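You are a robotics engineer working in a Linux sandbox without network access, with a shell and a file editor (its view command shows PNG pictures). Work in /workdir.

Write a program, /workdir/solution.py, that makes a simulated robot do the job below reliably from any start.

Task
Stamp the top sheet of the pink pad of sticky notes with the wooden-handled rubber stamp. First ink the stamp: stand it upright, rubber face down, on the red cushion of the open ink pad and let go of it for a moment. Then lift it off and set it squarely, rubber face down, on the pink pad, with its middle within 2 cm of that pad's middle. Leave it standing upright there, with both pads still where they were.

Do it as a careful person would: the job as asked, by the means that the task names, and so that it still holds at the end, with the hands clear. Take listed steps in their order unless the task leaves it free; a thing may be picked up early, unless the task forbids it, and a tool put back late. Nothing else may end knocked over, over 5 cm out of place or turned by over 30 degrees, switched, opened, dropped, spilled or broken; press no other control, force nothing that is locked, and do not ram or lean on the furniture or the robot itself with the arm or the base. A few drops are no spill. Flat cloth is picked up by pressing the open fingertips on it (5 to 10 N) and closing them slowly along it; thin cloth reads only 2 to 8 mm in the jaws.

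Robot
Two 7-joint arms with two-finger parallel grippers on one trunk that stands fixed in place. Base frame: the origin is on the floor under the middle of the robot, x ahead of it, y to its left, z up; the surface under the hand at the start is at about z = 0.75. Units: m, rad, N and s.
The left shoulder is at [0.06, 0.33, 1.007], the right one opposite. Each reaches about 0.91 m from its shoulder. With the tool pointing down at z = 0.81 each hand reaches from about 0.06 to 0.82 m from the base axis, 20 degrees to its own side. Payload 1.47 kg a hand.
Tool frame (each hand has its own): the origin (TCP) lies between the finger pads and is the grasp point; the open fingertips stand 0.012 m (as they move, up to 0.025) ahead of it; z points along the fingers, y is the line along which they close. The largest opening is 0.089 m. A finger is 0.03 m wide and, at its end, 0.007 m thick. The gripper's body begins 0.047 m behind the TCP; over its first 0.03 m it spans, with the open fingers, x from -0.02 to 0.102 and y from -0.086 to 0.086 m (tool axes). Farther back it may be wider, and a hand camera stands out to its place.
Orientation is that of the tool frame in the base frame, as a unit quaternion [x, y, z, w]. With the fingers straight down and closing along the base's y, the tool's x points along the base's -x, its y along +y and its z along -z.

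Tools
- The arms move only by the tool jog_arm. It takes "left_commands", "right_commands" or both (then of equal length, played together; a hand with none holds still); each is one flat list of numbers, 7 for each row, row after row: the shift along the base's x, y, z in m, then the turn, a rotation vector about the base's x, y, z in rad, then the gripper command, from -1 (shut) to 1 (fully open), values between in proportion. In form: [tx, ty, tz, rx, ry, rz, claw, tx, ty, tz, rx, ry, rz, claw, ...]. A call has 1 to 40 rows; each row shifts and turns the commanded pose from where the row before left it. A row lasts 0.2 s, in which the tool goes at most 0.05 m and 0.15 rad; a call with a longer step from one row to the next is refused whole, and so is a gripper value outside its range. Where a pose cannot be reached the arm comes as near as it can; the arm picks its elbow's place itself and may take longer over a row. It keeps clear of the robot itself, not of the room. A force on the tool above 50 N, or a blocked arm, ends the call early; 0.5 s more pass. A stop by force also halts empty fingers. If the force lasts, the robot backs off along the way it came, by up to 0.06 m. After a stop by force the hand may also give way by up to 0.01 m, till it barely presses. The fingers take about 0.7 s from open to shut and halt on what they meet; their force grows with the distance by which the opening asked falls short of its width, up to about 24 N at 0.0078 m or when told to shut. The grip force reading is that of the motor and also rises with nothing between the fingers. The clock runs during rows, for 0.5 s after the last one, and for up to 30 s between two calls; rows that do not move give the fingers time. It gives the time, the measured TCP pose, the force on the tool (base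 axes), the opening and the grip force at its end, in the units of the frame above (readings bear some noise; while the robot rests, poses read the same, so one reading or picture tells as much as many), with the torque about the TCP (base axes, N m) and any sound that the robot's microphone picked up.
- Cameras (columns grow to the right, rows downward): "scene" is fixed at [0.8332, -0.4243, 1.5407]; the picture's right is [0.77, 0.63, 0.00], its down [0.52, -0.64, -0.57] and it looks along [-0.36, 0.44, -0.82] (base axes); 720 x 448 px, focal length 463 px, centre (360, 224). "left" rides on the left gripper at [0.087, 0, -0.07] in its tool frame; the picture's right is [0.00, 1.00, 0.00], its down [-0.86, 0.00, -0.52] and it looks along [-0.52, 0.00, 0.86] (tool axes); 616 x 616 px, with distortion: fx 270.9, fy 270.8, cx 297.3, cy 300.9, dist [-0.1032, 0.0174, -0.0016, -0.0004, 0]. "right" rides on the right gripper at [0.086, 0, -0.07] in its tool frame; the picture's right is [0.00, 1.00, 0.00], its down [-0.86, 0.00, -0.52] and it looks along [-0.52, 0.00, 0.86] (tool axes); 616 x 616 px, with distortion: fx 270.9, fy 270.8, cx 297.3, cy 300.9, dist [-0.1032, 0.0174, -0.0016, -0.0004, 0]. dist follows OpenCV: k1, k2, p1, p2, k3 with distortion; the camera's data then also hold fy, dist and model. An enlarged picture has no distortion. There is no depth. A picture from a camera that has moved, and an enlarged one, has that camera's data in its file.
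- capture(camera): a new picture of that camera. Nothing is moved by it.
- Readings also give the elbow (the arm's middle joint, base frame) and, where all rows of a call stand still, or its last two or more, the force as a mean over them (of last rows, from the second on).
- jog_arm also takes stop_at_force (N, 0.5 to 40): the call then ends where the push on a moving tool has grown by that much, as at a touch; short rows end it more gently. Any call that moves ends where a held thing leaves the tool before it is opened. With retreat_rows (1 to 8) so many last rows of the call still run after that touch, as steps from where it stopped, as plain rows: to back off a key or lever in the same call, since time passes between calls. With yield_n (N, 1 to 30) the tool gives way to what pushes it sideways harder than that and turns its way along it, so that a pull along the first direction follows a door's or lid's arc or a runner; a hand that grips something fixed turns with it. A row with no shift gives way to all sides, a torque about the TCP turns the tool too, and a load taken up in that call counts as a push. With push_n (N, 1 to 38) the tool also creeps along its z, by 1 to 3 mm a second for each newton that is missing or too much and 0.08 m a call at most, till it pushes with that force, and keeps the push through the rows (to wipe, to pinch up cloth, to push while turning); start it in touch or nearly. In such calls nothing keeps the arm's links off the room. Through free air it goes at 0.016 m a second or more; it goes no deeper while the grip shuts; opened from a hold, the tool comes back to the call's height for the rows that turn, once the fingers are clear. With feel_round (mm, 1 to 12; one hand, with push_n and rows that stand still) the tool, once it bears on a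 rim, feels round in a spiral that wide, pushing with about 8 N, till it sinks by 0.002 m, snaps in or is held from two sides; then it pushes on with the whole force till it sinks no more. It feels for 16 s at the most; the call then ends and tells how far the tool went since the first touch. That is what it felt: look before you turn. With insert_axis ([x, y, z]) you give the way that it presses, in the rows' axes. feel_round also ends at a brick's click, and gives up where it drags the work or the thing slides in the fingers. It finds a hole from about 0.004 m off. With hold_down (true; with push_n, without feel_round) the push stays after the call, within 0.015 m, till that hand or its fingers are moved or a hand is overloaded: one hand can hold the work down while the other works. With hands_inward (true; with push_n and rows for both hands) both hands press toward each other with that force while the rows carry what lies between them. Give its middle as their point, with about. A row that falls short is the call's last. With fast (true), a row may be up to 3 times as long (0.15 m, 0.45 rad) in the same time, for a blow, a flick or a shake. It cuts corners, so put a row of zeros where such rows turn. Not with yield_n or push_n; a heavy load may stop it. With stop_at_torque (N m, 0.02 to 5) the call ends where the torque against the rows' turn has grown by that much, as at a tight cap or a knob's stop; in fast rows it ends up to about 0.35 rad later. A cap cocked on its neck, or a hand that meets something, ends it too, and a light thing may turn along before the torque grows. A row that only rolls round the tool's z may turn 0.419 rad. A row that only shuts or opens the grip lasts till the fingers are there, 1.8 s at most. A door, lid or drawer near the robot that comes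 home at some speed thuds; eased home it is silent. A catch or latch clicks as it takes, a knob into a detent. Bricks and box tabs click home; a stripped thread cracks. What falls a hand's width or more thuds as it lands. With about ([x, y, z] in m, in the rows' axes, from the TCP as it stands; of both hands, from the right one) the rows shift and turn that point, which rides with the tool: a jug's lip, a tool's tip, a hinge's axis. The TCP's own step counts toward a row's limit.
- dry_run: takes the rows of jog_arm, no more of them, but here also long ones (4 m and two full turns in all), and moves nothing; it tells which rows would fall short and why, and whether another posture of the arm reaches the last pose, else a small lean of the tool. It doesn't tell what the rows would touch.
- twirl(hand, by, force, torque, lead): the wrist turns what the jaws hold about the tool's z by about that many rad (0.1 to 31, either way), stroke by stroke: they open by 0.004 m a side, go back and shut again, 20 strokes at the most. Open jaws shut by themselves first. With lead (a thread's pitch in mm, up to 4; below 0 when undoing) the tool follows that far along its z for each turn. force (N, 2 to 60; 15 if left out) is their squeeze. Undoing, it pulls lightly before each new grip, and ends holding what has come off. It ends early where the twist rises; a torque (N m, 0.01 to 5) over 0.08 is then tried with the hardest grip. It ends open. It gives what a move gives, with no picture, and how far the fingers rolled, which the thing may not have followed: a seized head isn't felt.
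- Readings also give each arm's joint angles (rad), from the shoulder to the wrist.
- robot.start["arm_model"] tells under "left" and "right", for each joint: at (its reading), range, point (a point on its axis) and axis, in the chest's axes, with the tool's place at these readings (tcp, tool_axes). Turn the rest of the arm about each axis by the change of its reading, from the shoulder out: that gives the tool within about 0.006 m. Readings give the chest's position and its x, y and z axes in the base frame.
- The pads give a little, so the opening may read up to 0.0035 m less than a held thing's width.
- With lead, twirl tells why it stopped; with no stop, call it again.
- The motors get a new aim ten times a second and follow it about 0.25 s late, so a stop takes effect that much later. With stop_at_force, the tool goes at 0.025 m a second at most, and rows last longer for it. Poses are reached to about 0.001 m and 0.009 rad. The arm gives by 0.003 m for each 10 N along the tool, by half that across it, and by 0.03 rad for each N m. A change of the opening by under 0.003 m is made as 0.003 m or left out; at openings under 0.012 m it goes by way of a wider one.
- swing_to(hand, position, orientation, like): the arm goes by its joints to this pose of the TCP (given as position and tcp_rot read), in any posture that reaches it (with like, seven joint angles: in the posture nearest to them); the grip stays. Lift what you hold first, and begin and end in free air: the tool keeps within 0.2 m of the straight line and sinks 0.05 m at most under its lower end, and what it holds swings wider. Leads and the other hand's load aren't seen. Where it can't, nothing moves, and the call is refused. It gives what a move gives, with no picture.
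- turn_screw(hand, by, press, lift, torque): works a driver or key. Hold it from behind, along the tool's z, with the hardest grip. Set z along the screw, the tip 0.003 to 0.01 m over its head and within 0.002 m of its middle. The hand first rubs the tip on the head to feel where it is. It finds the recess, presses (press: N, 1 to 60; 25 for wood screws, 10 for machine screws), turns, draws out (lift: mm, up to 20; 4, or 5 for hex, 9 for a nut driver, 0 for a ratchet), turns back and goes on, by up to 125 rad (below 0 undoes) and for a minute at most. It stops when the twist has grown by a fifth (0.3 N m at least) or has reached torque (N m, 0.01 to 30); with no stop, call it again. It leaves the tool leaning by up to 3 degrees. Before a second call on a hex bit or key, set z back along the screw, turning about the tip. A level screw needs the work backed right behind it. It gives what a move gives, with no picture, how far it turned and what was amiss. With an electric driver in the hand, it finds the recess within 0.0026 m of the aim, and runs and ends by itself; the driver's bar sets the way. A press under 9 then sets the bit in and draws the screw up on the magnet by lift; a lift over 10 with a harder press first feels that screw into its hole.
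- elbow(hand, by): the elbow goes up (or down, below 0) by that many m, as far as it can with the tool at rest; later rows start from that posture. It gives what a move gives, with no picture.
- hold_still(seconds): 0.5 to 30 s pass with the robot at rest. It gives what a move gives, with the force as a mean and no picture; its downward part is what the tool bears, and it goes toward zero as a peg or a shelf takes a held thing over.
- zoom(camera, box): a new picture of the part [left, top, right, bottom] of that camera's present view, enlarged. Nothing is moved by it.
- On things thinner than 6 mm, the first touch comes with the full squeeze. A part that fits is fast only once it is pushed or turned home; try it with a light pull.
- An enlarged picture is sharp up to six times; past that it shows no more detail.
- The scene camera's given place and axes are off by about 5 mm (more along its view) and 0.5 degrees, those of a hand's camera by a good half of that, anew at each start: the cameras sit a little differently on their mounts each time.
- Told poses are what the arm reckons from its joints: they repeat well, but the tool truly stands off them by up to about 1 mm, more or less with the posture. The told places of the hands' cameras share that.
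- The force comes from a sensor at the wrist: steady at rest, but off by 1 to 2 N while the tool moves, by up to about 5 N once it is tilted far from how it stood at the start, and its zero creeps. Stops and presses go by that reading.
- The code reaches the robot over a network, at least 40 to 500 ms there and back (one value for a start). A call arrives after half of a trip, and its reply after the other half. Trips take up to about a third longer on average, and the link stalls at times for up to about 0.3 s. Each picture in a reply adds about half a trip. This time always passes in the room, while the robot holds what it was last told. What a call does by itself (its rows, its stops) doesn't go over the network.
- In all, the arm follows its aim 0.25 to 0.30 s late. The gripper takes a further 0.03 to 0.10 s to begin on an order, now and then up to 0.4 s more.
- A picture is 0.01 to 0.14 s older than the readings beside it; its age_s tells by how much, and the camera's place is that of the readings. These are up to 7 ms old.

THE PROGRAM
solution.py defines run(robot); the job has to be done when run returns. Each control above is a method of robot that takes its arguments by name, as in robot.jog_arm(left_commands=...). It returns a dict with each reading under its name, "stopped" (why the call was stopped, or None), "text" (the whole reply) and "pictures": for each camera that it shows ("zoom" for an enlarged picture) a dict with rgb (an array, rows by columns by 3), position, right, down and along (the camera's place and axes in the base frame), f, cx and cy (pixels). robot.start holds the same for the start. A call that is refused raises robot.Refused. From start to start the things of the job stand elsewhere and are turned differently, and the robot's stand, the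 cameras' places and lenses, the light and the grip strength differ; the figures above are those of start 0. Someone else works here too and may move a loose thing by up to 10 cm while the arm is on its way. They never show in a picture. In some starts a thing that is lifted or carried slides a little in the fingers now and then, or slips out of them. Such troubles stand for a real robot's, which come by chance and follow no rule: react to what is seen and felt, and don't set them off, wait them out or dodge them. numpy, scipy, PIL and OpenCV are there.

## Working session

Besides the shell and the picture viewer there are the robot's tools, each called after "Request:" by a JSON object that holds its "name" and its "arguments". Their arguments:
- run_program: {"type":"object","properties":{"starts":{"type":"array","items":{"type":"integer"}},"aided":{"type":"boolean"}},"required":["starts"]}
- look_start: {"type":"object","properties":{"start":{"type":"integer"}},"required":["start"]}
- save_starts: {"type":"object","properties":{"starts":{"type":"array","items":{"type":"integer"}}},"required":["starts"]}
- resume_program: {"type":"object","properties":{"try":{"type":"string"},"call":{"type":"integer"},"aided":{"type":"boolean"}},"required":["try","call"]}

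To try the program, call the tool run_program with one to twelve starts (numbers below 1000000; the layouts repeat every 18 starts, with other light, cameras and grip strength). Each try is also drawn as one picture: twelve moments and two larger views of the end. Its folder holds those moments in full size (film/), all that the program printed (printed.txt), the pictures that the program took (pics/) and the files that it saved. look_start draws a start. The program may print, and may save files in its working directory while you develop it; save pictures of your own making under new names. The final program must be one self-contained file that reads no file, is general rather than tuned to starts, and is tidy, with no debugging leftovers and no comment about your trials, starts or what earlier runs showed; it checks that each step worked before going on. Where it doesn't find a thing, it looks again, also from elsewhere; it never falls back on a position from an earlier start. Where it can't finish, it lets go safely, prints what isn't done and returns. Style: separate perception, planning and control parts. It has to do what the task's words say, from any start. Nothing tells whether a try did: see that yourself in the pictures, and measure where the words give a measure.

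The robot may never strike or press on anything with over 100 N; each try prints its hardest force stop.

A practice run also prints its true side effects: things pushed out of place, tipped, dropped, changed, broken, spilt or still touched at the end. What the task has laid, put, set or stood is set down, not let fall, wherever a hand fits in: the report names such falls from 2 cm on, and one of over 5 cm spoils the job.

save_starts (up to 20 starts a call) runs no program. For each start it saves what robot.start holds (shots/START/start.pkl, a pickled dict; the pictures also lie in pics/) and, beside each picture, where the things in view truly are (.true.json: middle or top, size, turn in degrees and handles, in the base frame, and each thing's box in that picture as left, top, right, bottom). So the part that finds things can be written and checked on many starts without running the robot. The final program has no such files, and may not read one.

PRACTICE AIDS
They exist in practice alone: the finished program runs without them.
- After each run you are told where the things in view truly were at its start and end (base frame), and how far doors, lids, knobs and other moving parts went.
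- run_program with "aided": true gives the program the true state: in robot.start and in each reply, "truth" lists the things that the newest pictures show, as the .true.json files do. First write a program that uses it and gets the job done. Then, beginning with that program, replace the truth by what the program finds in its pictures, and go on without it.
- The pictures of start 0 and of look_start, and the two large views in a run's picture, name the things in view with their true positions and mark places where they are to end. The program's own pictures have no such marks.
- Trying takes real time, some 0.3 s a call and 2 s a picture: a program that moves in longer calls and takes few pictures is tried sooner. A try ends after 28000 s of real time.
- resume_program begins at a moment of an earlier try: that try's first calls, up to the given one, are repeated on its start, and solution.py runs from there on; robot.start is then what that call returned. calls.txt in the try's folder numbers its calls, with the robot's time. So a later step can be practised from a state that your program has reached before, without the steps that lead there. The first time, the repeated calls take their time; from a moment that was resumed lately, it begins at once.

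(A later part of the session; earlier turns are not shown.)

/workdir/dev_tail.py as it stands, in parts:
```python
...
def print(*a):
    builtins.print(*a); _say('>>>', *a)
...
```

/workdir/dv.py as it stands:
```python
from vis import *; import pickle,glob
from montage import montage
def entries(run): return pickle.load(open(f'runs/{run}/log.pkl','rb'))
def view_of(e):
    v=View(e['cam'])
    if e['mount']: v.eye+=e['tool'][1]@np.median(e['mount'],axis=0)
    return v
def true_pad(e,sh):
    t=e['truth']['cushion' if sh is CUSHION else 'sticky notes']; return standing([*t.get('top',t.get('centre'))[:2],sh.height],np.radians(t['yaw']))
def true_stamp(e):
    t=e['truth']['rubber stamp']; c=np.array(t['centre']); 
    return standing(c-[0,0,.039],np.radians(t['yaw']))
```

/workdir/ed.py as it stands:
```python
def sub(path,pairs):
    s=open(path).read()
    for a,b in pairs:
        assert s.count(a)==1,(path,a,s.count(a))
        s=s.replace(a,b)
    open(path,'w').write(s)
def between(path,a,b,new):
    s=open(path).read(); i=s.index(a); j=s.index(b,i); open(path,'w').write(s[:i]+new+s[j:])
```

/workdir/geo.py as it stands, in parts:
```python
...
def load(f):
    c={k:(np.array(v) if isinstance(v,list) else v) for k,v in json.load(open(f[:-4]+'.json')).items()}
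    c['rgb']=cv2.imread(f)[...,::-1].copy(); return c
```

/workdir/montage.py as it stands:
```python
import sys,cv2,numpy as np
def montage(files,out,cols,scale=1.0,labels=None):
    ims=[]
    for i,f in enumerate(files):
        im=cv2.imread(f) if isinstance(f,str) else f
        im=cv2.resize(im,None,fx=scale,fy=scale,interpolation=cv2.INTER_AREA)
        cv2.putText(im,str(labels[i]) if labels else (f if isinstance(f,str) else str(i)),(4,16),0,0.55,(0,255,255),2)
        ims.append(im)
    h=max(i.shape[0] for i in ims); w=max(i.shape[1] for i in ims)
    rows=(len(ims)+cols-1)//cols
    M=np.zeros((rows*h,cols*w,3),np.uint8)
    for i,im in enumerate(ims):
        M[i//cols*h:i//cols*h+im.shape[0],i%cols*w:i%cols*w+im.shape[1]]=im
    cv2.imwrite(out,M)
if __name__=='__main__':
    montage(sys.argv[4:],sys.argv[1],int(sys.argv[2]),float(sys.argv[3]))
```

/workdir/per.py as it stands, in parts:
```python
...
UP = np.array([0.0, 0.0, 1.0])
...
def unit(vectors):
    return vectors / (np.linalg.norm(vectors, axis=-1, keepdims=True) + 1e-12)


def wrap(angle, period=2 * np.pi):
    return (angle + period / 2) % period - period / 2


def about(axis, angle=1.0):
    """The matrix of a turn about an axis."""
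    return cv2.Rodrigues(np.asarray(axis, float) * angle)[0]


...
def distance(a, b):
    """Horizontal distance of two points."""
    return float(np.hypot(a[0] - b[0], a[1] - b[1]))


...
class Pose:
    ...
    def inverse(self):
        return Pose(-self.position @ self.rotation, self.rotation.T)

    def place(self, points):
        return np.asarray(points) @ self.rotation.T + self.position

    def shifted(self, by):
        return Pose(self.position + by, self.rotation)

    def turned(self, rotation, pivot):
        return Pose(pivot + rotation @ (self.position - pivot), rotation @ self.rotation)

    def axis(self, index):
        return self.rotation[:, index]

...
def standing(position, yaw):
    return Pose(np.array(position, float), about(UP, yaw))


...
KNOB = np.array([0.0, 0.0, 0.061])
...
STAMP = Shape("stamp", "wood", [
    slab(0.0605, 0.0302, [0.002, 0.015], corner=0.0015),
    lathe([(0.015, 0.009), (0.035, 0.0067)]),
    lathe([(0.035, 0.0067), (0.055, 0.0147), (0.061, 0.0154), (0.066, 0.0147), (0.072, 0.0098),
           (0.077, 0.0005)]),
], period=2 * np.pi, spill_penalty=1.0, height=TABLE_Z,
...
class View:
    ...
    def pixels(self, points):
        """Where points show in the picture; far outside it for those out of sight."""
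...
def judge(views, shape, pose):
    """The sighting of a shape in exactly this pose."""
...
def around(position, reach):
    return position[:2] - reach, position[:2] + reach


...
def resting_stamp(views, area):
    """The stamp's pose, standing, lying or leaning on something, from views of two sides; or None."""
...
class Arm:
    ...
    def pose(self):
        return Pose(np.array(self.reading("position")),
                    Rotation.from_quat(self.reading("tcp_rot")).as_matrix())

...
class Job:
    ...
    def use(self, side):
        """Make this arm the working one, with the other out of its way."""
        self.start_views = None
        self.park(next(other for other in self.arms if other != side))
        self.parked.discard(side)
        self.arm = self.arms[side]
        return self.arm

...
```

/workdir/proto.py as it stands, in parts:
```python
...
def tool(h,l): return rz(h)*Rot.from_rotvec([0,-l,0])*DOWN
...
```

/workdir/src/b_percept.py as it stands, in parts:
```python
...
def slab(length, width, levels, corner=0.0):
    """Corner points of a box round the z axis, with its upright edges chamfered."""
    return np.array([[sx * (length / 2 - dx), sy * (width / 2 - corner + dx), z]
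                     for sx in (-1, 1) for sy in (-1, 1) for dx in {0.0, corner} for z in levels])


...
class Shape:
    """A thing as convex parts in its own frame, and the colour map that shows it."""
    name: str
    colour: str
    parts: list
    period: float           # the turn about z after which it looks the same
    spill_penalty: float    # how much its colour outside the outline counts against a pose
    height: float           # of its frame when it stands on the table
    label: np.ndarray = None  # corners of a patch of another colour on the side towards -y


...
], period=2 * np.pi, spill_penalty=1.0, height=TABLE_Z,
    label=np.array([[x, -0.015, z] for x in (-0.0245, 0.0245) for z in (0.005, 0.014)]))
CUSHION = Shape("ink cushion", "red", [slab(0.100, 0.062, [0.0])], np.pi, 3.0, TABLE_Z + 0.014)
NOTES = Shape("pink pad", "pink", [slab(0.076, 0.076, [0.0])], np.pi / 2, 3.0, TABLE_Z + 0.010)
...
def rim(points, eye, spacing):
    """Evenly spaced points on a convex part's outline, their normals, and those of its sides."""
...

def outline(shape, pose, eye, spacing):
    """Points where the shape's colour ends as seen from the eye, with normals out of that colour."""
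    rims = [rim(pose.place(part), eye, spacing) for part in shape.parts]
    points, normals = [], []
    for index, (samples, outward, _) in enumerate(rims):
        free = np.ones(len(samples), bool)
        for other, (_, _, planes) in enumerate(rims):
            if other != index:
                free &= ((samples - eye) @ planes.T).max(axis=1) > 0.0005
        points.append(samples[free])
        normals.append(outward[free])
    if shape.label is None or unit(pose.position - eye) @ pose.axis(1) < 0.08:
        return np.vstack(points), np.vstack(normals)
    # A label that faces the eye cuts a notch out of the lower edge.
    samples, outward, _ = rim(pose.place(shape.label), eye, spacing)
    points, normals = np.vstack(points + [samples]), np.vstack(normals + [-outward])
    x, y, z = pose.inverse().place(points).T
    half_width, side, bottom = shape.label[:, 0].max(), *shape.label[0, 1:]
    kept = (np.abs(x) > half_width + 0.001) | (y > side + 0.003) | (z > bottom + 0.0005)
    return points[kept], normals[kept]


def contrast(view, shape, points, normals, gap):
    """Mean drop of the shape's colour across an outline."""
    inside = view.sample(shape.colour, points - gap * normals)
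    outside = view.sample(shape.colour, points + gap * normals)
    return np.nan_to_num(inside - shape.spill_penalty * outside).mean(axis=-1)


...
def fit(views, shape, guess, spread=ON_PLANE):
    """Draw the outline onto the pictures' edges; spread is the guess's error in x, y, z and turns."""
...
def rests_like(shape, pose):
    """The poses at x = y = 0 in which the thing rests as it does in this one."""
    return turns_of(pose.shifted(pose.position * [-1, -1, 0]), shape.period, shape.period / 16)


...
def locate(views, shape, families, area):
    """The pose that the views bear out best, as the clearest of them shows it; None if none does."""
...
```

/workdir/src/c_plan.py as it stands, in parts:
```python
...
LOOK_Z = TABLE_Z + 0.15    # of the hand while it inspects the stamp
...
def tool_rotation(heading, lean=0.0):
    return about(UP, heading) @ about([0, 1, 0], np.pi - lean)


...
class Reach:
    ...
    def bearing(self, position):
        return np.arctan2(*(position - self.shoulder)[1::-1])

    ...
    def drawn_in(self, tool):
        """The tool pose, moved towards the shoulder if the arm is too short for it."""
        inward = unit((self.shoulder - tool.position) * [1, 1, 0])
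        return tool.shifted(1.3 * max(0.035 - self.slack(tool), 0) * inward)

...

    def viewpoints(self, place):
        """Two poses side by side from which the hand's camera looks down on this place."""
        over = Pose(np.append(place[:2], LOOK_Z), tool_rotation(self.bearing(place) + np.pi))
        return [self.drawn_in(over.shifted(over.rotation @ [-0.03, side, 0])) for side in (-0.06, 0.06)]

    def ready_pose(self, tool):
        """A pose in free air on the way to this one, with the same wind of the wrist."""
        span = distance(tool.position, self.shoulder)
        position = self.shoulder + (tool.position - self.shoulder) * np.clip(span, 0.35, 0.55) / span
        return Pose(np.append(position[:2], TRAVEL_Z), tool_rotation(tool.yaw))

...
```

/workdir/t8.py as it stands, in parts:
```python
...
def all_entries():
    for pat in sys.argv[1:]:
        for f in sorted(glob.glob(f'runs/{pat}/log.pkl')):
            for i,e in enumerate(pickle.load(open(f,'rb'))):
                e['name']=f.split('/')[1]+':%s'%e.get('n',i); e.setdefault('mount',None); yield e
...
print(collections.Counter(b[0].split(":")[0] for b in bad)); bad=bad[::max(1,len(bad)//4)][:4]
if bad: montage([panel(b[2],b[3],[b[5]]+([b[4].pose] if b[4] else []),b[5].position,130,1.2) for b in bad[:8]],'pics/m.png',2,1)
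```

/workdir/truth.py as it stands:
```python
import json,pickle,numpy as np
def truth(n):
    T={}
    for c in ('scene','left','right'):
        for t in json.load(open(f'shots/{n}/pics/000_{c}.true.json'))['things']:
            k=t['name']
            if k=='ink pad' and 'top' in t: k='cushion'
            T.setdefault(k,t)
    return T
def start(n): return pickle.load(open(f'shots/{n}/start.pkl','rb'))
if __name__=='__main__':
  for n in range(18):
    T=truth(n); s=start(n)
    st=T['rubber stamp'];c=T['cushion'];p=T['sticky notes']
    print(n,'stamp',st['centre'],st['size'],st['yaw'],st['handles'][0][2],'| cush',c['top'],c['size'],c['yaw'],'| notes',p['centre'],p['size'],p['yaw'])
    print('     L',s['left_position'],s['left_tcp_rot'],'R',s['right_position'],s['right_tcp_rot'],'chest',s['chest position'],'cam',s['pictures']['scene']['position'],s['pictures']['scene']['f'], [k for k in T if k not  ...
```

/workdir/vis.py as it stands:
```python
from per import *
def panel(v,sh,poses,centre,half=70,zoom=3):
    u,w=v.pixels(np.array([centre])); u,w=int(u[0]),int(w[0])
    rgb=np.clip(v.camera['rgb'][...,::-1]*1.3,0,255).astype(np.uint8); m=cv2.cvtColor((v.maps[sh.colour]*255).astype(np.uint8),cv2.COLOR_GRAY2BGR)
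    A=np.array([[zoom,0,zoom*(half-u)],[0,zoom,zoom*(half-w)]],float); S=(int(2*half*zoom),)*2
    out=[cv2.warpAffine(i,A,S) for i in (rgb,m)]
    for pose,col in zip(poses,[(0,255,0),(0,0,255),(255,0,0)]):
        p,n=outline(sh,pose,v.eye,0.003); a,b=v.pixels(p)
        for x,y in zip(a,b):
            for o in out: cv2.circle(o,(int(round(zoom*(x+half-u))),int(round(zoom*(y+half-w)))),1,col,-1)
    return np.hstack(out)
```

Request:
{"name": "run_program", "arguments": {"starts": [0,1,2,3], "aided": true}}

```text
start 0: the program ran to its end; ended at 164 s after 90 calls; force stops 0; side effects: none; picture: runs/010_start0/film.png
truly, at the start (base frame, m): rubber stamp middle [0.581, -0.066, 0.789], turned -85.0 degrees; ink pad top [0.535, 0.1, 0.764], turned -45.0 degrees; sticky notes middle [0.769, -0.144, 0.755], turned -160.0 degrees; marker pen middle [0.515, -0.162, 0.759], turned -86.0 degrees; ink pad middle [0.561, 0.126, 0.758], turned -45.0 degrees; order card middle [0.718, 0.165, 0.75], its own corners [[0.685, 0.231, 0.75], [0.676, 0.104, 0.75], [0.751, 0.099, 0.75], [0.76, 0.226, 0.75]], 100% lying open
truly, at the end (base frame, m): rubber stamp middle [0.767, -0.141, 0.799], turned -160.0 degrees; ink pad top [0.536, 0.1, 0.764], turned -45.0 degrees; sticky notes middle [0.769, -0.144, 0.755], turned -160.0 degrees; marker pen middle [0.515, -0.162, 0.759], turned -86.0 degrees; order card middle [0.718, 0.165, 0.75], its own corners [[0.685, 0.231, 0.75], [0.676, 0.104, 0.75], [0.751, 0.099, 0.75], [0.76, 0.226, 0.75]], 100% lying open; ink pad middle [0.561, 0.126, 0.758], turned -45.0 degrees
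Trying again: laid
Done: the inked stamp stands on the pink pad.

start 1: the program ran to its end; ended at 59 s after 42 calls; force stops 0; side effects: none; picture: runs/010_start1/film.png
truly, at the start (base frame, m): rubber stamp middle [0.517, -0.083, 0.789], turned -85.0 degrees; ink pad top [0.543, 0.13, 0.764], turned 76.0 degrees; sticky notes middle [0.645, -0.119, 0.755], turned -140.0 degrees; ink pad middle [0.508, 0.139, 0.758], turned 76.0 degrees; marker pen middle [0.399, -0.12, 0.759], turned -86.0 degrees; order card middle [0.668, 0.115, 0.75], its own corners [[0.635, 0.181, 0.75], [0.626, 0.054, 0.75], [0.701, 0.049, 0.75], [0.71, 0.176, 0.75]], 100% lying open
truly, at the end (base frame, m): rubber stamp middle [0.646, -0.12, 0.799], turned -139.0 degrees; ink pad top [0.543, 0.13, 0.764], turned 76.0 degrees; sticky notes middle [0.645, -0.119, 0.755], turned -140.0 degrees; order card middle [0.668, 0.115, 0.75], its own corners [[0.635, 0.181, 0.75], [0.626, 0.054, 0.75], [0.701, 0.049, 0.75], [0.71, 0.176, 0.75]], 100% lying open; marker pen middle [0.399, -0.12, 0.759], turned -86.0 degrees; ink pad middle [0.508, 0.139, 0.758], turned 76.0 degrees
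Done: the inked stamp stands on the pink pad.

start 2: the program ran to its end; ended at 72 s after 42 calls; force stops 0; side effects: none; picture: runs/010_start2/film.png
truly, at the start (base frame, m): rubber stamp middle [0.608, 0.014, 0.789], turned -85.0 degrees; ink pad top [0.486, 0.079, 0.764], turned -164.0 degrees; sticky notes middle [0.595, -0.279, 0.755], turned -23.0 degrees; ink pad middle [0.496, 0.044, 0.758], turned -164.0 degrees; marker pen middle [0.381, -0.12, 0.759], turned -86.0 degrees; order card middle [0.668, 0.115, 0.75], its own corners [[0.635, 0.181, 0.75], [0.626, 0.054, 0.75], [0.701, 0.049, 0.75], [0.71, 0.176, 0.75]], 100% lying open
truly, at the end (base frame, m): rubber stamp middle [0.596, -0.277, 0.799], turned 159.0 degrees; ink pad top [0.486, 0.079, 0.764], turned -164.0 degrees; sticky notes middle [0.595, -0.279, 0.755], turned -23.0 degrees; marker pen middle [0.381, -0.12, 0.759], turned -86.0 degrees; ink pad middle [0.496, 0.044, 0.758], turned -164.0 degrees; order card middle [0.668, 0.115, 0.75], its own corners [[0.635, 0.181, 0.75], [0.626, 0.054, 0.75], [0.701, 0.049, 0.75], [0.71, 0.176, 0.75]], 100% lying open
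Done: the inked stamp stands on the pink pad.

start 3: the program ran to its end; ended at 193 s after 109 calls; force stops 0; side effects: none; picture: runs/010_start3/film.png
truly, at the start (base frame, m): rubber stamp middle [0.698, 0.026, 0.789], turned -85.0 degrees; ink pad top [0.619, 0.178, 0.764], turned 110.0 degrees; sticky notes middle [0.579, -0.282, 0.755], turned 118.0 degrees; ink pad middle [0.585, 0.166, 0.758], turned 110.0 degrees; marker pen middle [0.432, -0.07, 0.759], turned -86.0 degrees; order card middle [0.718, 0.165, 0.75], its own corners [[0.685, 0.231, 0.75], [0.676, 0.104, 0.75], [0.751, 0.099, 0.75], [0.76, 0.226, 0.75]], 100% lying open
truly, at the end (base frame, m): rubber stamp middle [0.58, -0.284, 0.799], turned -62.0 degrees; ink pad top [0.619, 0.178, 0.764], turned 110.0 degrees; sticky notes middle [0.579, -0.282, 0.755], turned 118.0 degrees; marker pen middle [0.432, -0.07, 0.759], turned -86.0 degrees
Trying again: laid
laying the stamp's place stays unsure
Trying again: laid
Done: the inked stamp stands on the pink pad.
```

```bash
cd /workdir && cat > lg.sh <<'E'
# lg.sh run from to : compact log
sed -e "s/'TRUE stamp', /T/; s/<stand_stamp_on//; s/, /,/g; s/ j \[[^]]*\]//; s/every row is in reach/ok/; s/stopped in row//; s/,'cush'.*//; s/ t [0-9.]* / /; s/<_topple//" runs/$1/log.txt | grep -v "est prior" | grep -v " dry .* ok" | sed -n "$2,$3p" | cut -c1-150
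E
sh lg.sh 010_start0 1 200 | sed -n '/LAID/,$p' | head -75
```

```text
=========== LAID
>>> Trying again: laid
62 swing l park<use [0.309,0.4,1.06] open 0.0889 0.0 F [-0.2,0.1,-0.9] 
63 swing r inspect [0.541,0.046,0.97] open 0.0886 0.1 F [0.1,-0.2,-0.2] 
64 jog_a r inspect [0.542,0.049,0.9] open 0.0886 0.1 F [0.2,0.0,0.0] 
65 capture right inspect (T[0.583,-0.034,0.766],-174.0,89,[0.585,-0.056,0.766]
      est locate1 ink cushion [0.53,0.1,0.764] yaw 135 tilt 0 ERR [-6,0,0] 0 score 0.82/0.50
      est none pink pad
66 jog_a r inspect [0.605,-0.054,0.9] open 0.0886 0.1 F [-0.1,-0.1,0.0] 
67 capture right inspect (T[0.583,-0.034,0.766],-174.0,89,[0.585,-0.056,0.766]
      est locate1 ink cushion [0.532,0.099,0.764] yaw 135 tilt 0 ERR [-4,-1,0] 0 score 0.94/0.71
      est locate1 pink pad [0.765,-0.142,0.76] yaw 20 tilt 0 ERR [-4,2,0] 0 score 0.98/0.94
      est resting stamp [0.575,0.004,0.764] yaw 143 tilt 89 ERR [-4,-1,-1] -43 knob err [-4,-1,0] true tilt 89 score 0.37
68 jog_a r choose_carry<hover_over_stamp [0.605,-0.053,0.971] open 0.0886 0.1 F [-0.1,0.0,0.2] 
69 swing r choose_carry<hover_over_stamp [0.55,-0.081,0.97] open 0.0886 0.0 F [0.4,-0.2,-0.3] 
      plan right heading -100 lean -65->24 wind 0.93->1.67 slack 0.221 0.061 cost 0.93
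71 jog_a r hover_over_stamp<pick_up [0.567,-0.138,0.81] open 0.0886 0.1 F [-0.7,0.0,-0.1] 
72 capture right hover_over_stamp<pick_up (T[0.583,-0.034,0.766],-174.0,89,[0.585,-0.056,0.766]
      est locate1 stamp [0.576,0.006,0.764] yaw 144 tilt 89 ERR [-2,1,-1] -42 score 0.60/0.69
      plan right heading -100 lean -65->23 wind 0.93->1.67 slack 0.218 0.066 cost 0.88
74 jog_a r pick_up [0.57,-0.136,0.81] open 0.0886 0.0 F [-0.8,-0.2,-0.3] 
75 jog_a r pick_up [0.57,-0.135,0.81] open 0.0514 0.0 F [-0.7,-0.1,-0.2] 
76 jog_a r pick_up [0.582,-0.065,0.775] open 0.0514 0.1 F [-0.4,-0.1,-0.1] 
77 capture right pick_up (T[0.583,-0.034,0.766],-174.0,89,[0.585,-0.056,0.766]
78 jog_a r pick_up [0.582,-0.065,0.775] open 0.0304 24.3 F [-0.6,-0.1,-0.1] 
79 jog_a r pick_up [0.581,-0.065,0.821] open 0.0304 23.8 F [-0.5,0.1,-1.1] 
81 jog_a r carry_over<hover_over [0.759,-0.135,0.862] open 0.0304 24.0 F [0.3,0.0,-0.9] 
82 capture right check_hold<hover_over (T[0.767,-0.142,0.831],-159.0,2,[0.767,-0.143,0.853]
      est held stamp [0.766,-0.142,0.791] yaw -160 tilt 0 ERR [-1,0,-1] -1
      est locate1 pink pad [0.766,-0.142,0.76] yaw 20 tilt 0 ERR [-3,2,0] 0 score 0.63/0.50
83 jog_a r carry_over<hover_over [0.76,-0.135,0.863] open 0.0304 23.7 F [0.2,-0.2,-0.8] 
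84 jog_a r put_on [0.759,-0.134,0.831] open 0.0304 23.8 F [0.3,-0.4,0.0] STOP  8 (right hand): the force on the tool changed by as much as was asked; 
85 jog_a r put_on [0.759,-0.134,0.831] open 0.0304 23.3 F [0.0,-0.3,2.7] 
86 capture right check_hold<put_on (T[0.767,-0.141,0.8],-159.0,1,[0.767,-0.141,0.821]
      est held stamp [0.764,-0.137,0.76] yaw -159 tilt 0 ERR [-3,4,-1] -0
      est locate1 pink pad [0.766,-0.141,0.76] yaw 20 tilt 0 ERR [-3,3,0] 0 score 0.72/0.69
87 jog_a r let_go<put_on [0.759,-0.134,0.829] open 0.0889 0.0 F [0.6,-0.2,-0.3] 
88 jog_a r let_go<put_on [0.728,-0.112,0.899] open 0.0889 0.0 F [0.6,-0.4,-0.1] 
89 capture right check_standing (T[0.767,-0.141,0.799],-160.0,0,[0.767,-0.141,0.821]
      est locate1 pink pad [0.765,-0.142,0.76] yaw 20 tilt 0 ERR [-4,2,0] -0 score 0.87/0.87
      est locate1 stamp [0.762,-0.138,0.76] yaw -160 tilt 0 ERR [-5,3,0] 0 score 0.72/0.77
90 jog_a r free_hand [0.728,-0.112,0.97] open 0.0889 0.0 F [0.1,-0.2,-0.3] 
>>> Done: the inked stamp stands on the pink pad.
cpu 21.1
```

View /workdir/runs/010_start0/film.png

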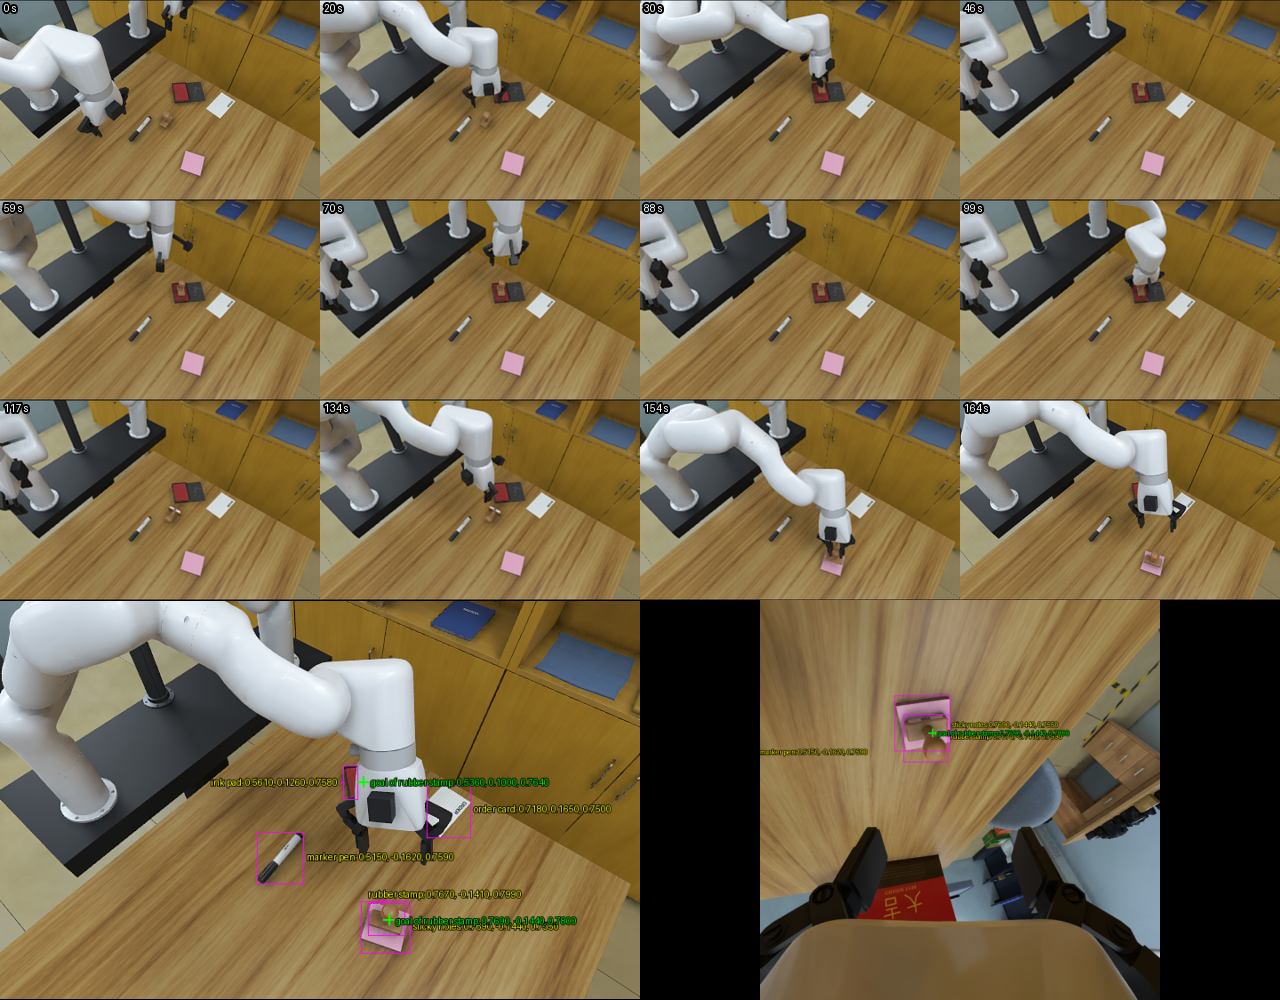

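```bash
cd /workdir && cat > t15.py <<'E'
from dv import *; import sys,time
ims=[];lab=[]
for pat in sys.argv[2:]:
  for f in sorted(glob.glob(f'runs/{pat}/log.pkl')):
    E=[e for e in pickle.load(open(f,'rb')) if e['tag'].startswith('inspect')]
    for a,b in zip(E[::2],E[1::2]):
        V=[view_of(a),view_of(b)]; t=b['truth']['rubber stamp']; t0=time.time()
        s=resting_stamp(V,around(np.array(t['centre'])+[.03,-.02,0],.13))
        name=f[5:-8]+':%d'%a['n']
        if s is None: print(name,'NONE',t['centre'],t['tilt']); P=[]
        else:
            P=[s]; ax=unit(np.subtract(t['handles'][0],t['centre']))
            print(name,'tilt',t['tilt'],'z',t['handles'][0][2],'knob err',((s.place(KNOB)-t['handles'][0])*1000).round().astype(int),'axis err %.0f'%np.degrees(np.arccos(min(1,ax@s.axis(2)))),'dtilt %.0f'%(np.degrees(s.tilt)-t['tilt']),'scores',[round(judge([v],STAMP,s).score,2) for v in V],'sup %.2f'%judge(V,STAMP,s).support,'%.1fs'%(time.time()-t0))
        if sys.argv[1]=='all' or s is None or judge(V,STAMP,s).score<float(sys.argv[1]):
            ims.append(np.hstack([panel(v,STAMP,P,np.array(t['centre']),75,2) for v in V])); lab.append(name)
if ims: montage(ims[:4],'pics/m.png',1,1,lab)
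E
python3 t15.py all '010_*'
```

```text
010_start0:65 tilt 89 z 0.766 knob err [-4 -1  0] axis err 2 dtilt -1 scores [0.16, 0.61] sup 0.69 5.5s
010_start3:20 tilt 74 z 0.781 knob err [-4  1 -5] axis err 1 dtilt 1 scores [0.69, 0.63] sup 0.71 3.4s
010_start3:85 tilt 0 z 0.825 knob err [-2  2  0] axis err 0 dtilt 0 scores [0.82, 0.77] sup 0.71 3.6s
```

View /workdir/pics/m.png

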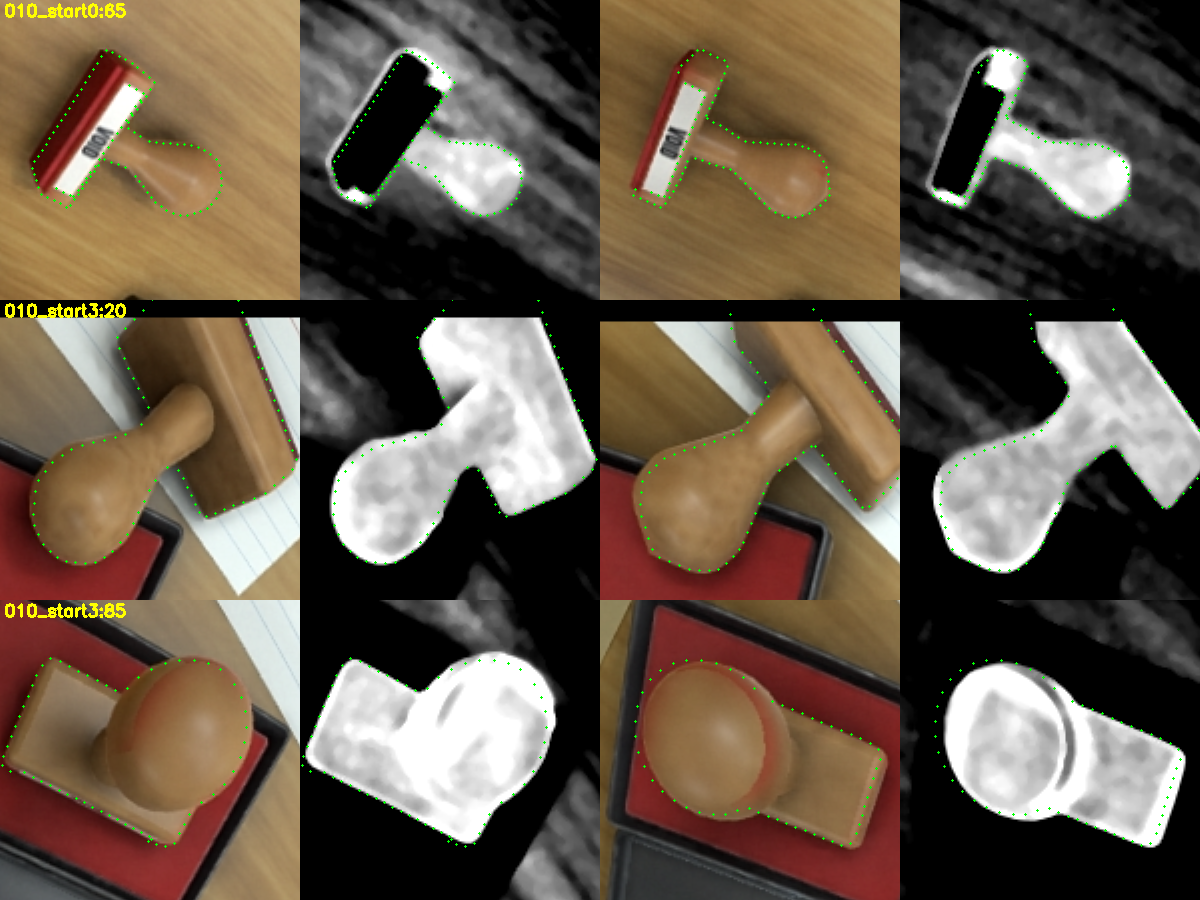

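```bash
cd /workdir && python3 - <<'E'
from per import *; from truth import *
import os
for n in range(18):
    s=start(n); c=s['pictures']['right']; tool=Pose(np.array(s['right_position']),Rotation.from_quat(s['right_tcp_rot']).as_matrix())
    print(n,c['rgb'].shape[:2],round(c['f']),round(c['cx']),round(c['cy']),c.get('dist') is not None and np.round(c['dist'][:2],2),tool.inverse().place(c['position']).round(3),(np.array(c['along'])@tool.rotation).round(2),(np.array(c['down'])@tool.rotation).round(2))
for n in (108,126): print(n,start(n)['pictures']['right']['f'])
E
```

```text
0 (616, 616) 271 297 301 [-0.1   0.02] [ 0.087  0.    -0.069] [-0.52 -0.    0.86] [-0.86  0.   -0.52]
1 (616, 616) 271 297 301 [-0.1   0.02] [ 0.087  0.002 -0.069] [-0.52 -0.    0.86] [-0.86 -0.   -0.52]
2 (616, 616) 271 297 301 [-0.1   0.02] [ 0.087 -0.001 -0.069] [-0.52  0.    0.86] [-0.86 -0.   -0.52]
3 (616, 616) 271 297 301 [-0.1   0.02] [ 0.088  0.001 -0.069] [-0.52 -0.    0.86] [-0.86 -0.   -0.52]
4 (616, 616) 271 297 301 [-0.1   0.02] [ 0.086  0.002 -0.069] [-0.52  0.    0.86] [-0.86 -0.   -0.52]
5 (616, 616) 271 297 301 [-0.1   0.02] [ 0.085  0.002 -0.069] [-0.52 -0.    0.86] [-0.86  0.   -0.52]
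6 (616, 616) 271 297 301 [-0.1   0.02] [ 0.085 -0.001 -0.069] [-0.52  0.    0.86] [-0.86 -0.   -0.52]
7 (616, 616) 271 297 301 [-0.1   0.02] [ 0.086 -0.002 -0.069] [-0.52  0.    0.86] [-0.86  0.   -0.52]
8 (616, 616) 271 297 301 [-0.1   0.02] [ 0.085  0.001 -0.069] [-0.52  0.    0.86] [-0.86 -0.   -0.52]
9 (616, 616) 271 297 301 [-0.1   0.02] [ 0.087 -0.001 -0.069] [-0.52 -0.    0.86] [-0.86 -0.   -0.52]
10 (616, 616) 271 297 301 [-0.1   0.02] [ 0.087  0.002 -0.069] [-0.52 -0.    0.86] [-0.86 -0.   -0.52]
11 (616, 616) 271 297 301 [-0.1   0.02] [ 0.087 -0.002 -0.068] [-0.52  0.    0.86] [-0.86 -0.   -0.52]
12 (616, 616) 271 297 301 [-0.1   0.02] [ 0.087  0.001 -0.069] [-0.52  0.    0.86] [-0.86 -0.   -0.52]
13 (616, 616) 271 297 301 [-0.1   0.02] [ 0.088  0.001 -0.069] [-0.52  0.    0.86] [-0.86 -0.   -0.52]
14 (616, 616) 271 297 301 [-0.1   0.02] [ 0.086 -0.002 -0.069] [-0.52 -0.    0.86] [-0.86 -0.   -0.52]
15 (616, 616) 271 297 301 [-0.1   0.02] [ 0.088 -0.001 -0.069] [-0.52 -0.    0.86] [-0.86  0.   -0.52]
16 (616, 616) 271 297 301 [-0.1   0.02] [ 0.085  0.    -0.069] [-0.52  0.    0.86] [-0.86  0.   -0.52]
17 (616, 616) 271 297 301 [-0.1   0.02] [ 0.085  0.001 -0.068] [-0.52  0.    0.85] [-0.85  0.   -0.52]
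108 270.9
126 270.9
```

```bash
cd /workdir && cat t10.py; python3 t14.py wood; cat > t16.py <<'E'
# stamp detection in logged hand views with an upright stamp (hover, between fingers, held)
from dv import *; import sys,collections
from multiprocessing import Pool
def one(f):
    cv2.setNumThreads(1); rng=np.random.default_rng(0); out=[]; seen=collections.Counter()
    for e in pickle.load(open(f,'rb')):
        k=e['tag'].split('<')[0]
        if k not in('hover_over_stamp','pick_up','check_hold','check_standing') or e['truth']['rubber stamp']['tilt']>1 or seen[k]>=3: continue
        if '006_start22' in f and e['n']>60: continue
        seen[k]+=1; v=view_of(e); p=true_stamp(e)
        if k in('pick_up','check_hold'): s=fit([v],STAMP,p.turned(about(UP,rng.normal(0,.04)),p.position).shifted(rng.normal(0,.002,3)*[1,1,0]))
        else: s=locate([v],STAMP,[rests_like(STAMP,standing(p.position,rng.random()))],around(p.position+rng.normal(0,.01,3),.06))
        out.append((k,f[5:-8],e['n'],[s.score,s.support,1000*distance(s.pose.position,p.position),abs(np.degrees(wrap(s.pose.yaw-p.yaw,np.pi)))] if s else [0,0,99,99]))
    return out
with Pool(2) as p: R=sum(p.map(one,sorted(sum((glob.glob(f'runs/{a}/log.pkl') for a in sys.argv[1:]),[]))),[])
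for k in sorted({r[0] for r in R}):
    r=np.array([x[3] for x in R if x[0]==k]); print(k,len(r),'min',r.min(0).round(2)[:2],'p5',np.percentile(r,5,axis=0).round(2)[:2],'med',np.median(r,0).round(2),'p95',np.percentile(r,95,axis=0).round(1)[2:],'max',r.max(0).round(1)[2:])
print([(x[1],x[2],np.round(x[3],2).tolist()) for x in R if x[3][0]<.45 or x[3][2]>6][:6])
E
python3 t16.py '00[67]_*'
python3 - <<'E'
from ed import *
P='src/b_percept.py'
sub(P,[('''    label: np.ndarray = None  # corners of a patch of another colour on the side towards -y
''','''    patches: tuple = ()     # of other colours, each as its corners and the way it faces
'''),
('''    label=np.array([[x, -0.015, z] for x in (-0.0245, 0.0245) for z in (0.005, 0.014)]))
''','''    patches=((slab(0.049, 0.0, [0.005, 0.014]) - [0, 0.015, 0], [0, -1, 0]),  # the label
             (slab(0.0605, 0.0302, [0.002]), [0, 0, -1])))                    # the rubber
''')])
between(P,'def outline','def contrast','''def outline(shape, pose, eye, spacing):
    """Points where the shape's colour ends as seen from the eye, with normals out of that colour."""
    towards_eye = unit(pose.inverse().place(eye))
    parts = [rim(pose.place(part), eye, spacing) for part in shape.parts]
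    patches = [rim(pose.place(corners), eye, spacing) for corners, facing in shape.patches
               if towards_eye @ facing > 0.08]
    points = np.vstack([samples for samples, _, _ in parts + patches])
    normals = np.vstack([outward for _, outward, _ in parts] + [-outward for _, outward, _ in patches])
    rays = points - eye + 0.002 * np.array([-normals, normals])
    within = [(rays @ planes.T).max(axis=-1) < 0 for _, _, planes in parts + patches]
    inside, outside = np.any(within[:len(parts)], axis=0) & ~np.any(within[len(parts):], axis=0)
    return points[inside & ~outside], normals[inside & ~outside]


''')
between('src/c_plan.py','    def viewpoints','    def ready_pose','''    def viewpoints(self, place):
        """Two poses side by side from which the hand's camera sees this place; aslant if it is far."""
        heading = self.bearing(place) + np.pi
        slant = np.clip(1.5 * (distance(place, self.shoulder) - 0.45), 0, 0.45)
        over = Pose(np.append(place[:2], LOOK_Z), tool_rotation(heading, -slant))
        return [self.drawn_in(over.shifted(about(UP, heading) @ [0.02 + 0.15 * slant, side, 0]))
                for side in (-0.06, 0.06)]

''')
E
sh build.sh dev; python3 t14.py wood; python3 t16.py '00[67]_*'; python3 t15.py all '010_*'
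```

```text
from dv import *; import sys,collections
def true_face(t):
    c=np.array(t['centre']); k=np.array(t['handles'][0]); d=(k-c)[:2]; a=np.radians(t['tilt'])
    ax=np.append(unit(d)*np.sin(a),np.cos(a)) if d.any() else UP
    return c-0.039*ax,ax
def cases(pats):
  for pat in pats:
    for f in sorted(glob.glob(f'runs/{pat}/log.pkl')):
      cnt=0
      for e in pickle.load(open(f,'rb')):
        if not e['tool'] or not e['truth'] or e['tool'][2]!=SHUT or not e['held']: continue
        if e['tag'].startswith('pick_up'): held=Pose(*e['held']); cnt=0
        elif not e['tag'].startswith('watch'): continue
        cnt+=1
        if cnt>5: continue
        e['name']=f.split('/')[1]+':%d'%e['n']; yield e,held
def variant(v,exp,axis,spread,angles,drops):
    knob=exp.place(KNOB)
    G=[exp.turned(about(axis,a),knob).shifted(-d*UP) for a in angles for d in drops]
    return max((fit(v,STAMP,g,np.array(spread)) for g in G),key=lambda s:s.score)
V={'prior':lambda v,x,a:Sighting(x,0,0),
   'plane':lambda v,x,a:fit(v,STAMP,x,ON_PLANE/4),
   'c0.3':lambda v,x,a:variant(v,x,a,[.0003,.0003,.004,.1,.1,.1],[0],[0]),
   'c0.1':lambda v,x,a:variant(v,x,a,[.0001,.0001,.004,.1,.1,.1],[0],[0]),
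   'c0.1multi':lambda v,x,a:variant(v,x,a,[.0001,.0001,.004,.1,.1,.1],[-.2,0,.2],[0]),
   'tiltonly':lambda v,x,a:variant(v,x,a,[.0001,.0001,.0001,.1,.1,.1],[0],[0]),
}
if __name__=='__main__':
  R=collections.defaultdict(list); N=[]
  for e,held in cases(sys.argv[1:]):
    T=Pose(*e['tool'][:2]); v=view_of(e); t=e['truth']['rubber stamp']; face,ax=true_face(t); N.append((e['name'],t['tilt']))
    for k,f in V.items():
        s=f(v,T@held,T.axis(1)); p=s.pose
        R[k].append([1000*distance(p.position,face),1000*abs(p.position[2]-face[2]),np.degrees(np.arccos(min(1,p.axis(2)@ax))),abs(np.degrees(wrap(p.yaw-np.radians(t['yaw']),np.pi))),s.score])
  np.set_printoptions(suppress=True,precision=1,linewidth=200)
  fallen=np.array(['start22' in n[0] and int(n[0].split(':')[1])>60 for n in N])
  for k,r in R.items():
    r=np.array(r); q=r[~fallen]; print(k.ljust(10),len(q),'med',np.median(q,0)[:4],'p95',np.percentile(q,95,axis=0)[:4],'max',q.max(0)[:4],'minscore %.2f'%q[:,4].min(),'| fallen med',np.median(r[fallen],0)[:4] if fallen.any() else '',r[fallen].max(0)[:4] if fallen.any() else '')
  r=np.array(R['c0.1multi'])
  for i in np.argsort(-r[:,2]*~fallen)[:8]: print(N[i],r[i],np.array(R['prior'][i]))
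check_hold 32 min [0.42 0.47] p5 [0.43 0.49] med [0.64 0.7  1.91 0.49] p95 [4.2 3.1] max [4.8 3.3]
check_standing 47 min [0.54 0.51] p5 [0.62 0.55] med [0.74 0.71 1.83 0.39] p95 [3.5 5.4] max [4.1 6. ]
hover_over_stamp 56 min [0.32 0.53] p5 [0.43 0.59] med [0.68 0.75 1.59 0.55] p95 [3.5 3.1] max [5.  7.6]
pick_up 63 min [0.43 0.56] p5 [0.5  0.66] med [0.66 0.85 1.29 0.37] p95 [3.  1.2] max [4.8 1.7]
[('006_start18', 5, [0.32, 0.59, 2.08, 0.81]), ('006_start18', 13, [0.43, 0.71, 1.35, 0.42]), ('006_start23', 5, [0.4, 0.59, 3.1, 1.05]), ('006_start26', 5, [0.37, 0.59, 2.3, 0.51]), ('007_start22', 122, [0.42, 0.47, 1.21, 1.03]), ('007_start33', 5, [0.44, 0.71, 1.16, 1.49])]
check_hold 32 min [0.44 0.47] p5 [0.44 0.49] med [0.63 0.66 1.84 0.54] p95 [4.1 3.2] max [4.8 3.5]
check_standing 47 min [0.56 0.51] p5 [0.62 0.52] med [0.74 0.7  1.74 0.41] p95 [3.5 4.8] max [ 4.1 11.2]
hover_over_stamp 56 min [0.32 0.49] p5 [0.43 0.58] med [0.66 0.74 1.63 0.5 ] p95 [3.5 2.2] max [5.  7.5]
pick_up 63 min [0.45 0.54] p5 [0.5  0.62] med [0.63 0.82 1.26 0.36] p95 [3.  1.1] max [4.8 1.6]
[('006_start18', 5, [0.32, 0.59, 2.02, 1.0]), ('006_start18', 13, [0.45, 0.72, 1.35, 0.47]), ('006_start23', 5, [0.4, 0.58, 3.21, 0.6]), ('006_start26', 5, [0.38, 0.58, 2.28, 0.57]), ('007_start22', 122, [0.44, 0.49, 1.19, 1.06]), ('007_start33', 5, [0.44, 0.69, 1.17, 1.5])]
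010_start0:65 tilt 89 z 0.766 knob err [-4 -1  1] axis err 3 dtilt -2 scores [0.32, 0.46] sup 0.53 5.7s
010_start3:20 tilt 74 z 0.781 knob err [-4  1 -5] axis err 1 dtilt 1 scores [0.69, 0.63] sup 0.70 3.5s
010_start3:85 tilt 0 z 0.825 knob err [ 0  1 -2] axis err 0 dtilt 0 scores [0.86, 0.87] sup 0.73 3.6smultiprocessing.pool.RemoteTraceback: 
"""
Traceback (most recent call last):
  File "/workdir/t14.py", line 12, in one
    S=search(v,sh,upright_rests(sh,sh.height),*WORK_AREA)
                  ~~~~~~~~~~~~~^^^^^^^^^^^^^^
TypeError: upright_rests() takes 1 positional argument but 2 were given
"""

The above exception was the direct cause of the following exception:

Traceback (most recent call last):
  File "/workdir/t14.py", line 16, in <module>
    with Pool(2) as p: R=sum(p.map(one,sorted(map(int,os.listdir('shots')))),[])
                             ~~~~~^^^^^^^^^^^^^^^^^^^^^^^^^^^^^^^^^^^^^^^^^^
TypeError: upright_rests() takes 1 positional argument but 2 were given
multiprocessing.pool.RemoteTraceback: 
"""
Traceback (most recent call last):
  File "/workdir/t14.py", line 12, in one
    S=search(v,sh,upright_rests(sh,sh.height),*WORK_AREA)
                  ~~~~~~~~~~~~~^^^^^^^^^^^^^^
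TypeError: upright_rests() takes 1 positional argument but 2 were given
"""

The above exception was the direct cause of the following exception:

Traceback (most recent call last):
  File "/workdir/t14.py", line 16, in <module>
    with Pool(2) as p: R=sum(p.map(one,sorted(map(int,os.listdir('shots')))),[])
                             ~~~~~^^^^^^^^^^^^^^^^^^^^^^^^^^^^^^^^^^^^^^^^^^
TypeError: upright_rests() takes 1 positional argument but 2 were given
```

```bash
cd /workdir && sed -i 's/upright_rests(sh,sh.height)/upright_rests(sh)/' t14.py t8.py && cat > t17.py <<'E'
from dv import *; import sys
ims=[];lab=[]
for a in sys.argv[1:]:
    run,n=a.split(':'); e=[e for e in entries(run) if e['n']==int(n)][0]; v=view_of(e); c=np.array(e['truth']['rubber stamp']['centre'])
    ims.append(panel(v,STAMP,[],c,200,.75)); lab.append(a)
montage(ims,'pics/m.png',2,1,lab)
E
python3 t17.py 006_start18:5 006_start23:5 006_start26:5 007_start33:5 007_start27:28 007_start22:122
```

```text
(no output)
```

View /workdir/pics/m.png

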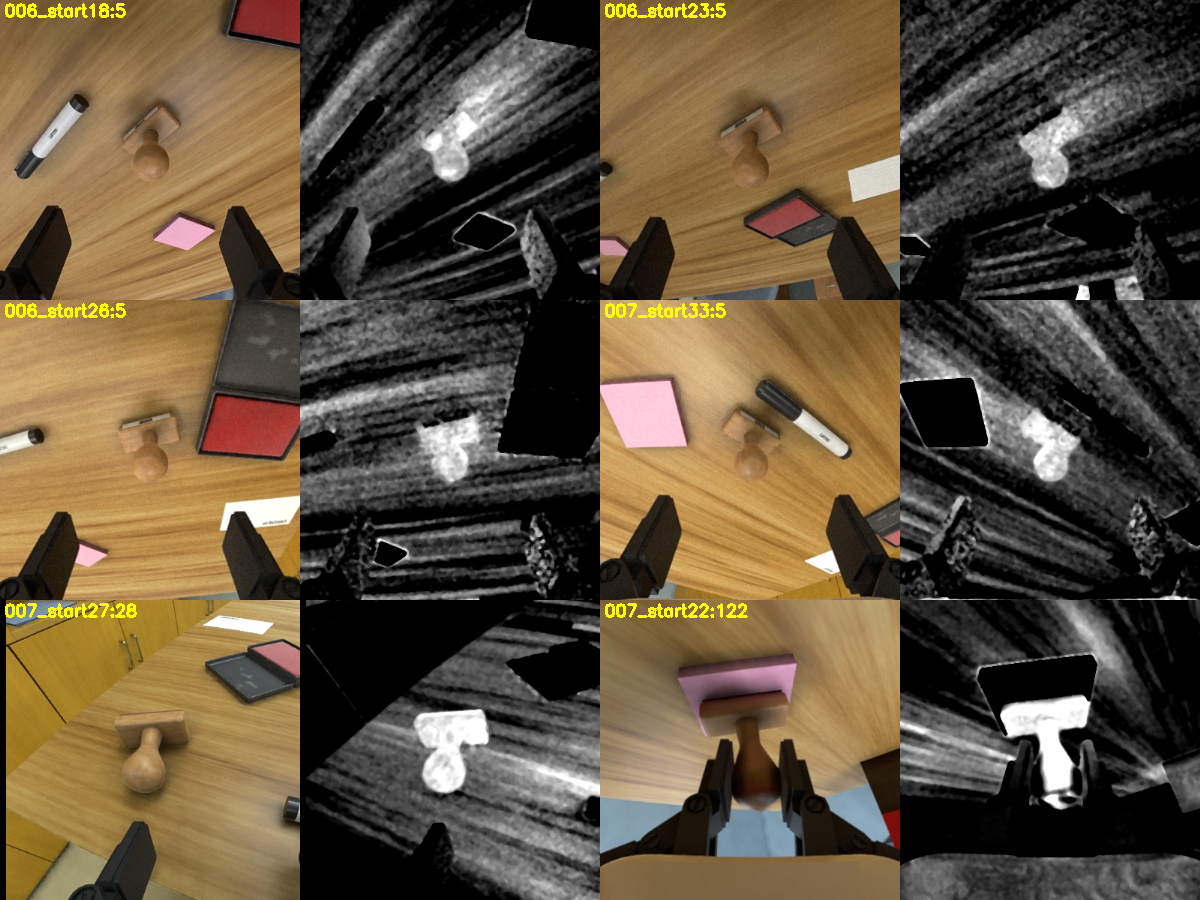

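```bash
cd /workdir && cat > t18.py <<'E'
from dv import *; import sys
import matplotlib; matplotlib.use('Agg'); import matplotlib.pyplot as plt
fig,ax=plt.subplots(3,4,figsize=(13,9))
L=sys.argv[1:]
for i,a in enumerate(L):
    run,n=a.split(':'); e=[e for e in entries(run) if e['n']==int(n)][0]; v=view_of(e); p=fit([v],STAMP,true_stamp(e)).pose
    rgb=cv2.GaussianBlur(e['cam']['rgb'].astype(np.float32),(0,0),1.2); m=np.zeros(rgb.shape[:2],np.uint8)
    for part in STAMP.parts:
        u,w=v.pixels(p.place(part)); cv2.fillConvexPoly(m,cv2.convexHull(np.stack([u,w],1).round().astype(np.int32)),1)
    ins=cv2.erode(m,np.ones((7,7)))>0; out=(cv2.dilate(m,np.ones((61,61)))>0)&~(cv2.dilate(m,np.ones((9,9)))>0)
    rr=np.log(rgb[...,0]/rgb[...,1]); br=np.log(rgb[...,2]/rgb[...,1]); l=np.log(rgb[...,1])
    for k,y in enumerate((br,l)):
        A=ax.ravel()[2*i+k]; A.plot(rr[out],y[out],'.',ms=1); A.plot(rr[ins],y[ins],'.',ms=1); A.set_xlim(.15,.5); A.set_title(a+[' br',' log g'][k])
        if k==0: A.set_ylim(-.85,-.3)
plt.tight_layout(); plt.savefig('pics/m.png',dpi=85)
E
python3 t18.py 006_start18:5 006_start23:5 006_start26:5 007_start33:5 007_start28:5 007_start30:5
```

```text
Traceback (most recent call last):
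  File "/workdir/t18.py", line 2, in <module>
    import matplotlib; matplotlib.use('Agg'); import matplotlib.pyplot as plt
    ^^^^^^^^^^^^^^^^^
ModuleNotFoundError: No module named 'matplotlib'
```

```bash
cd /workdir && cat > t18.py <<'E'
from dv import *; import sys
ims=[];lab=[]
for i,a in enumerate(sys.argv[1:]):
    run,n=a.split(':'); e=[e for e in entries(run) if e['n']==int(n)][0]; v=view_of(e); p=fit([v],STAMP,true_stamp(e)).pose
    rgb=cv2.GaussianBlur(e['cam']['rgb'].astype(np.float32),(0,0),1.2); m=np.zeros(rgb.shape[:2],np.uint8)
    for part in STAMP.parts:
        u,w=v.pixels(p.place(part)); cv2.fillConvexPoly(m,cv2.convexHull(np.stack([u,w],1).round().astype(np.int32)),1)
    ins=cv2.erode(m,np.ones((7,7)))>0; out=(cv2.dilate(m,np.ones((61,61)))>0)&~(cv2.dilate(m,np.ones((9,9)))>0)
    rgb+=1; rr=np.log(rgb[...,0]/rgb[...,1]); br=np.log(rgb[...,2]/rgb[...,1]); l=np.log(rgb[...,1])
    for k,(y,lo,hi) in enumerate(((br,-.9,-.3),(l,3.8,5.2))):
        im=np.full((300,300,3),255,np.uint8)
        for mask,col in ((out,(200,100,0)),(ins,(0,0,230))):
            X=((rr[mask]-.12)/.36*300).astype(int).clip(0,299); Y=((hi-y[mask])/(hi-lo)*300).astype(int).clip(0,299); im[Y,X]=col
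        im[0]=im[:,0]=0; cv2.putText(im,a[4:]+[' br',' log g'][k],(4,290),0,.5,(0,0,0),1); ims.append(im); lab.append('')
montage(ims,'pics/m.png',4,1,lab)
E
python3 t18.py 006_start18:5 006_start23:5 006_start26:5 007_start33:5 007_start28:5 007_start30:5
```

```text
(no output)
```

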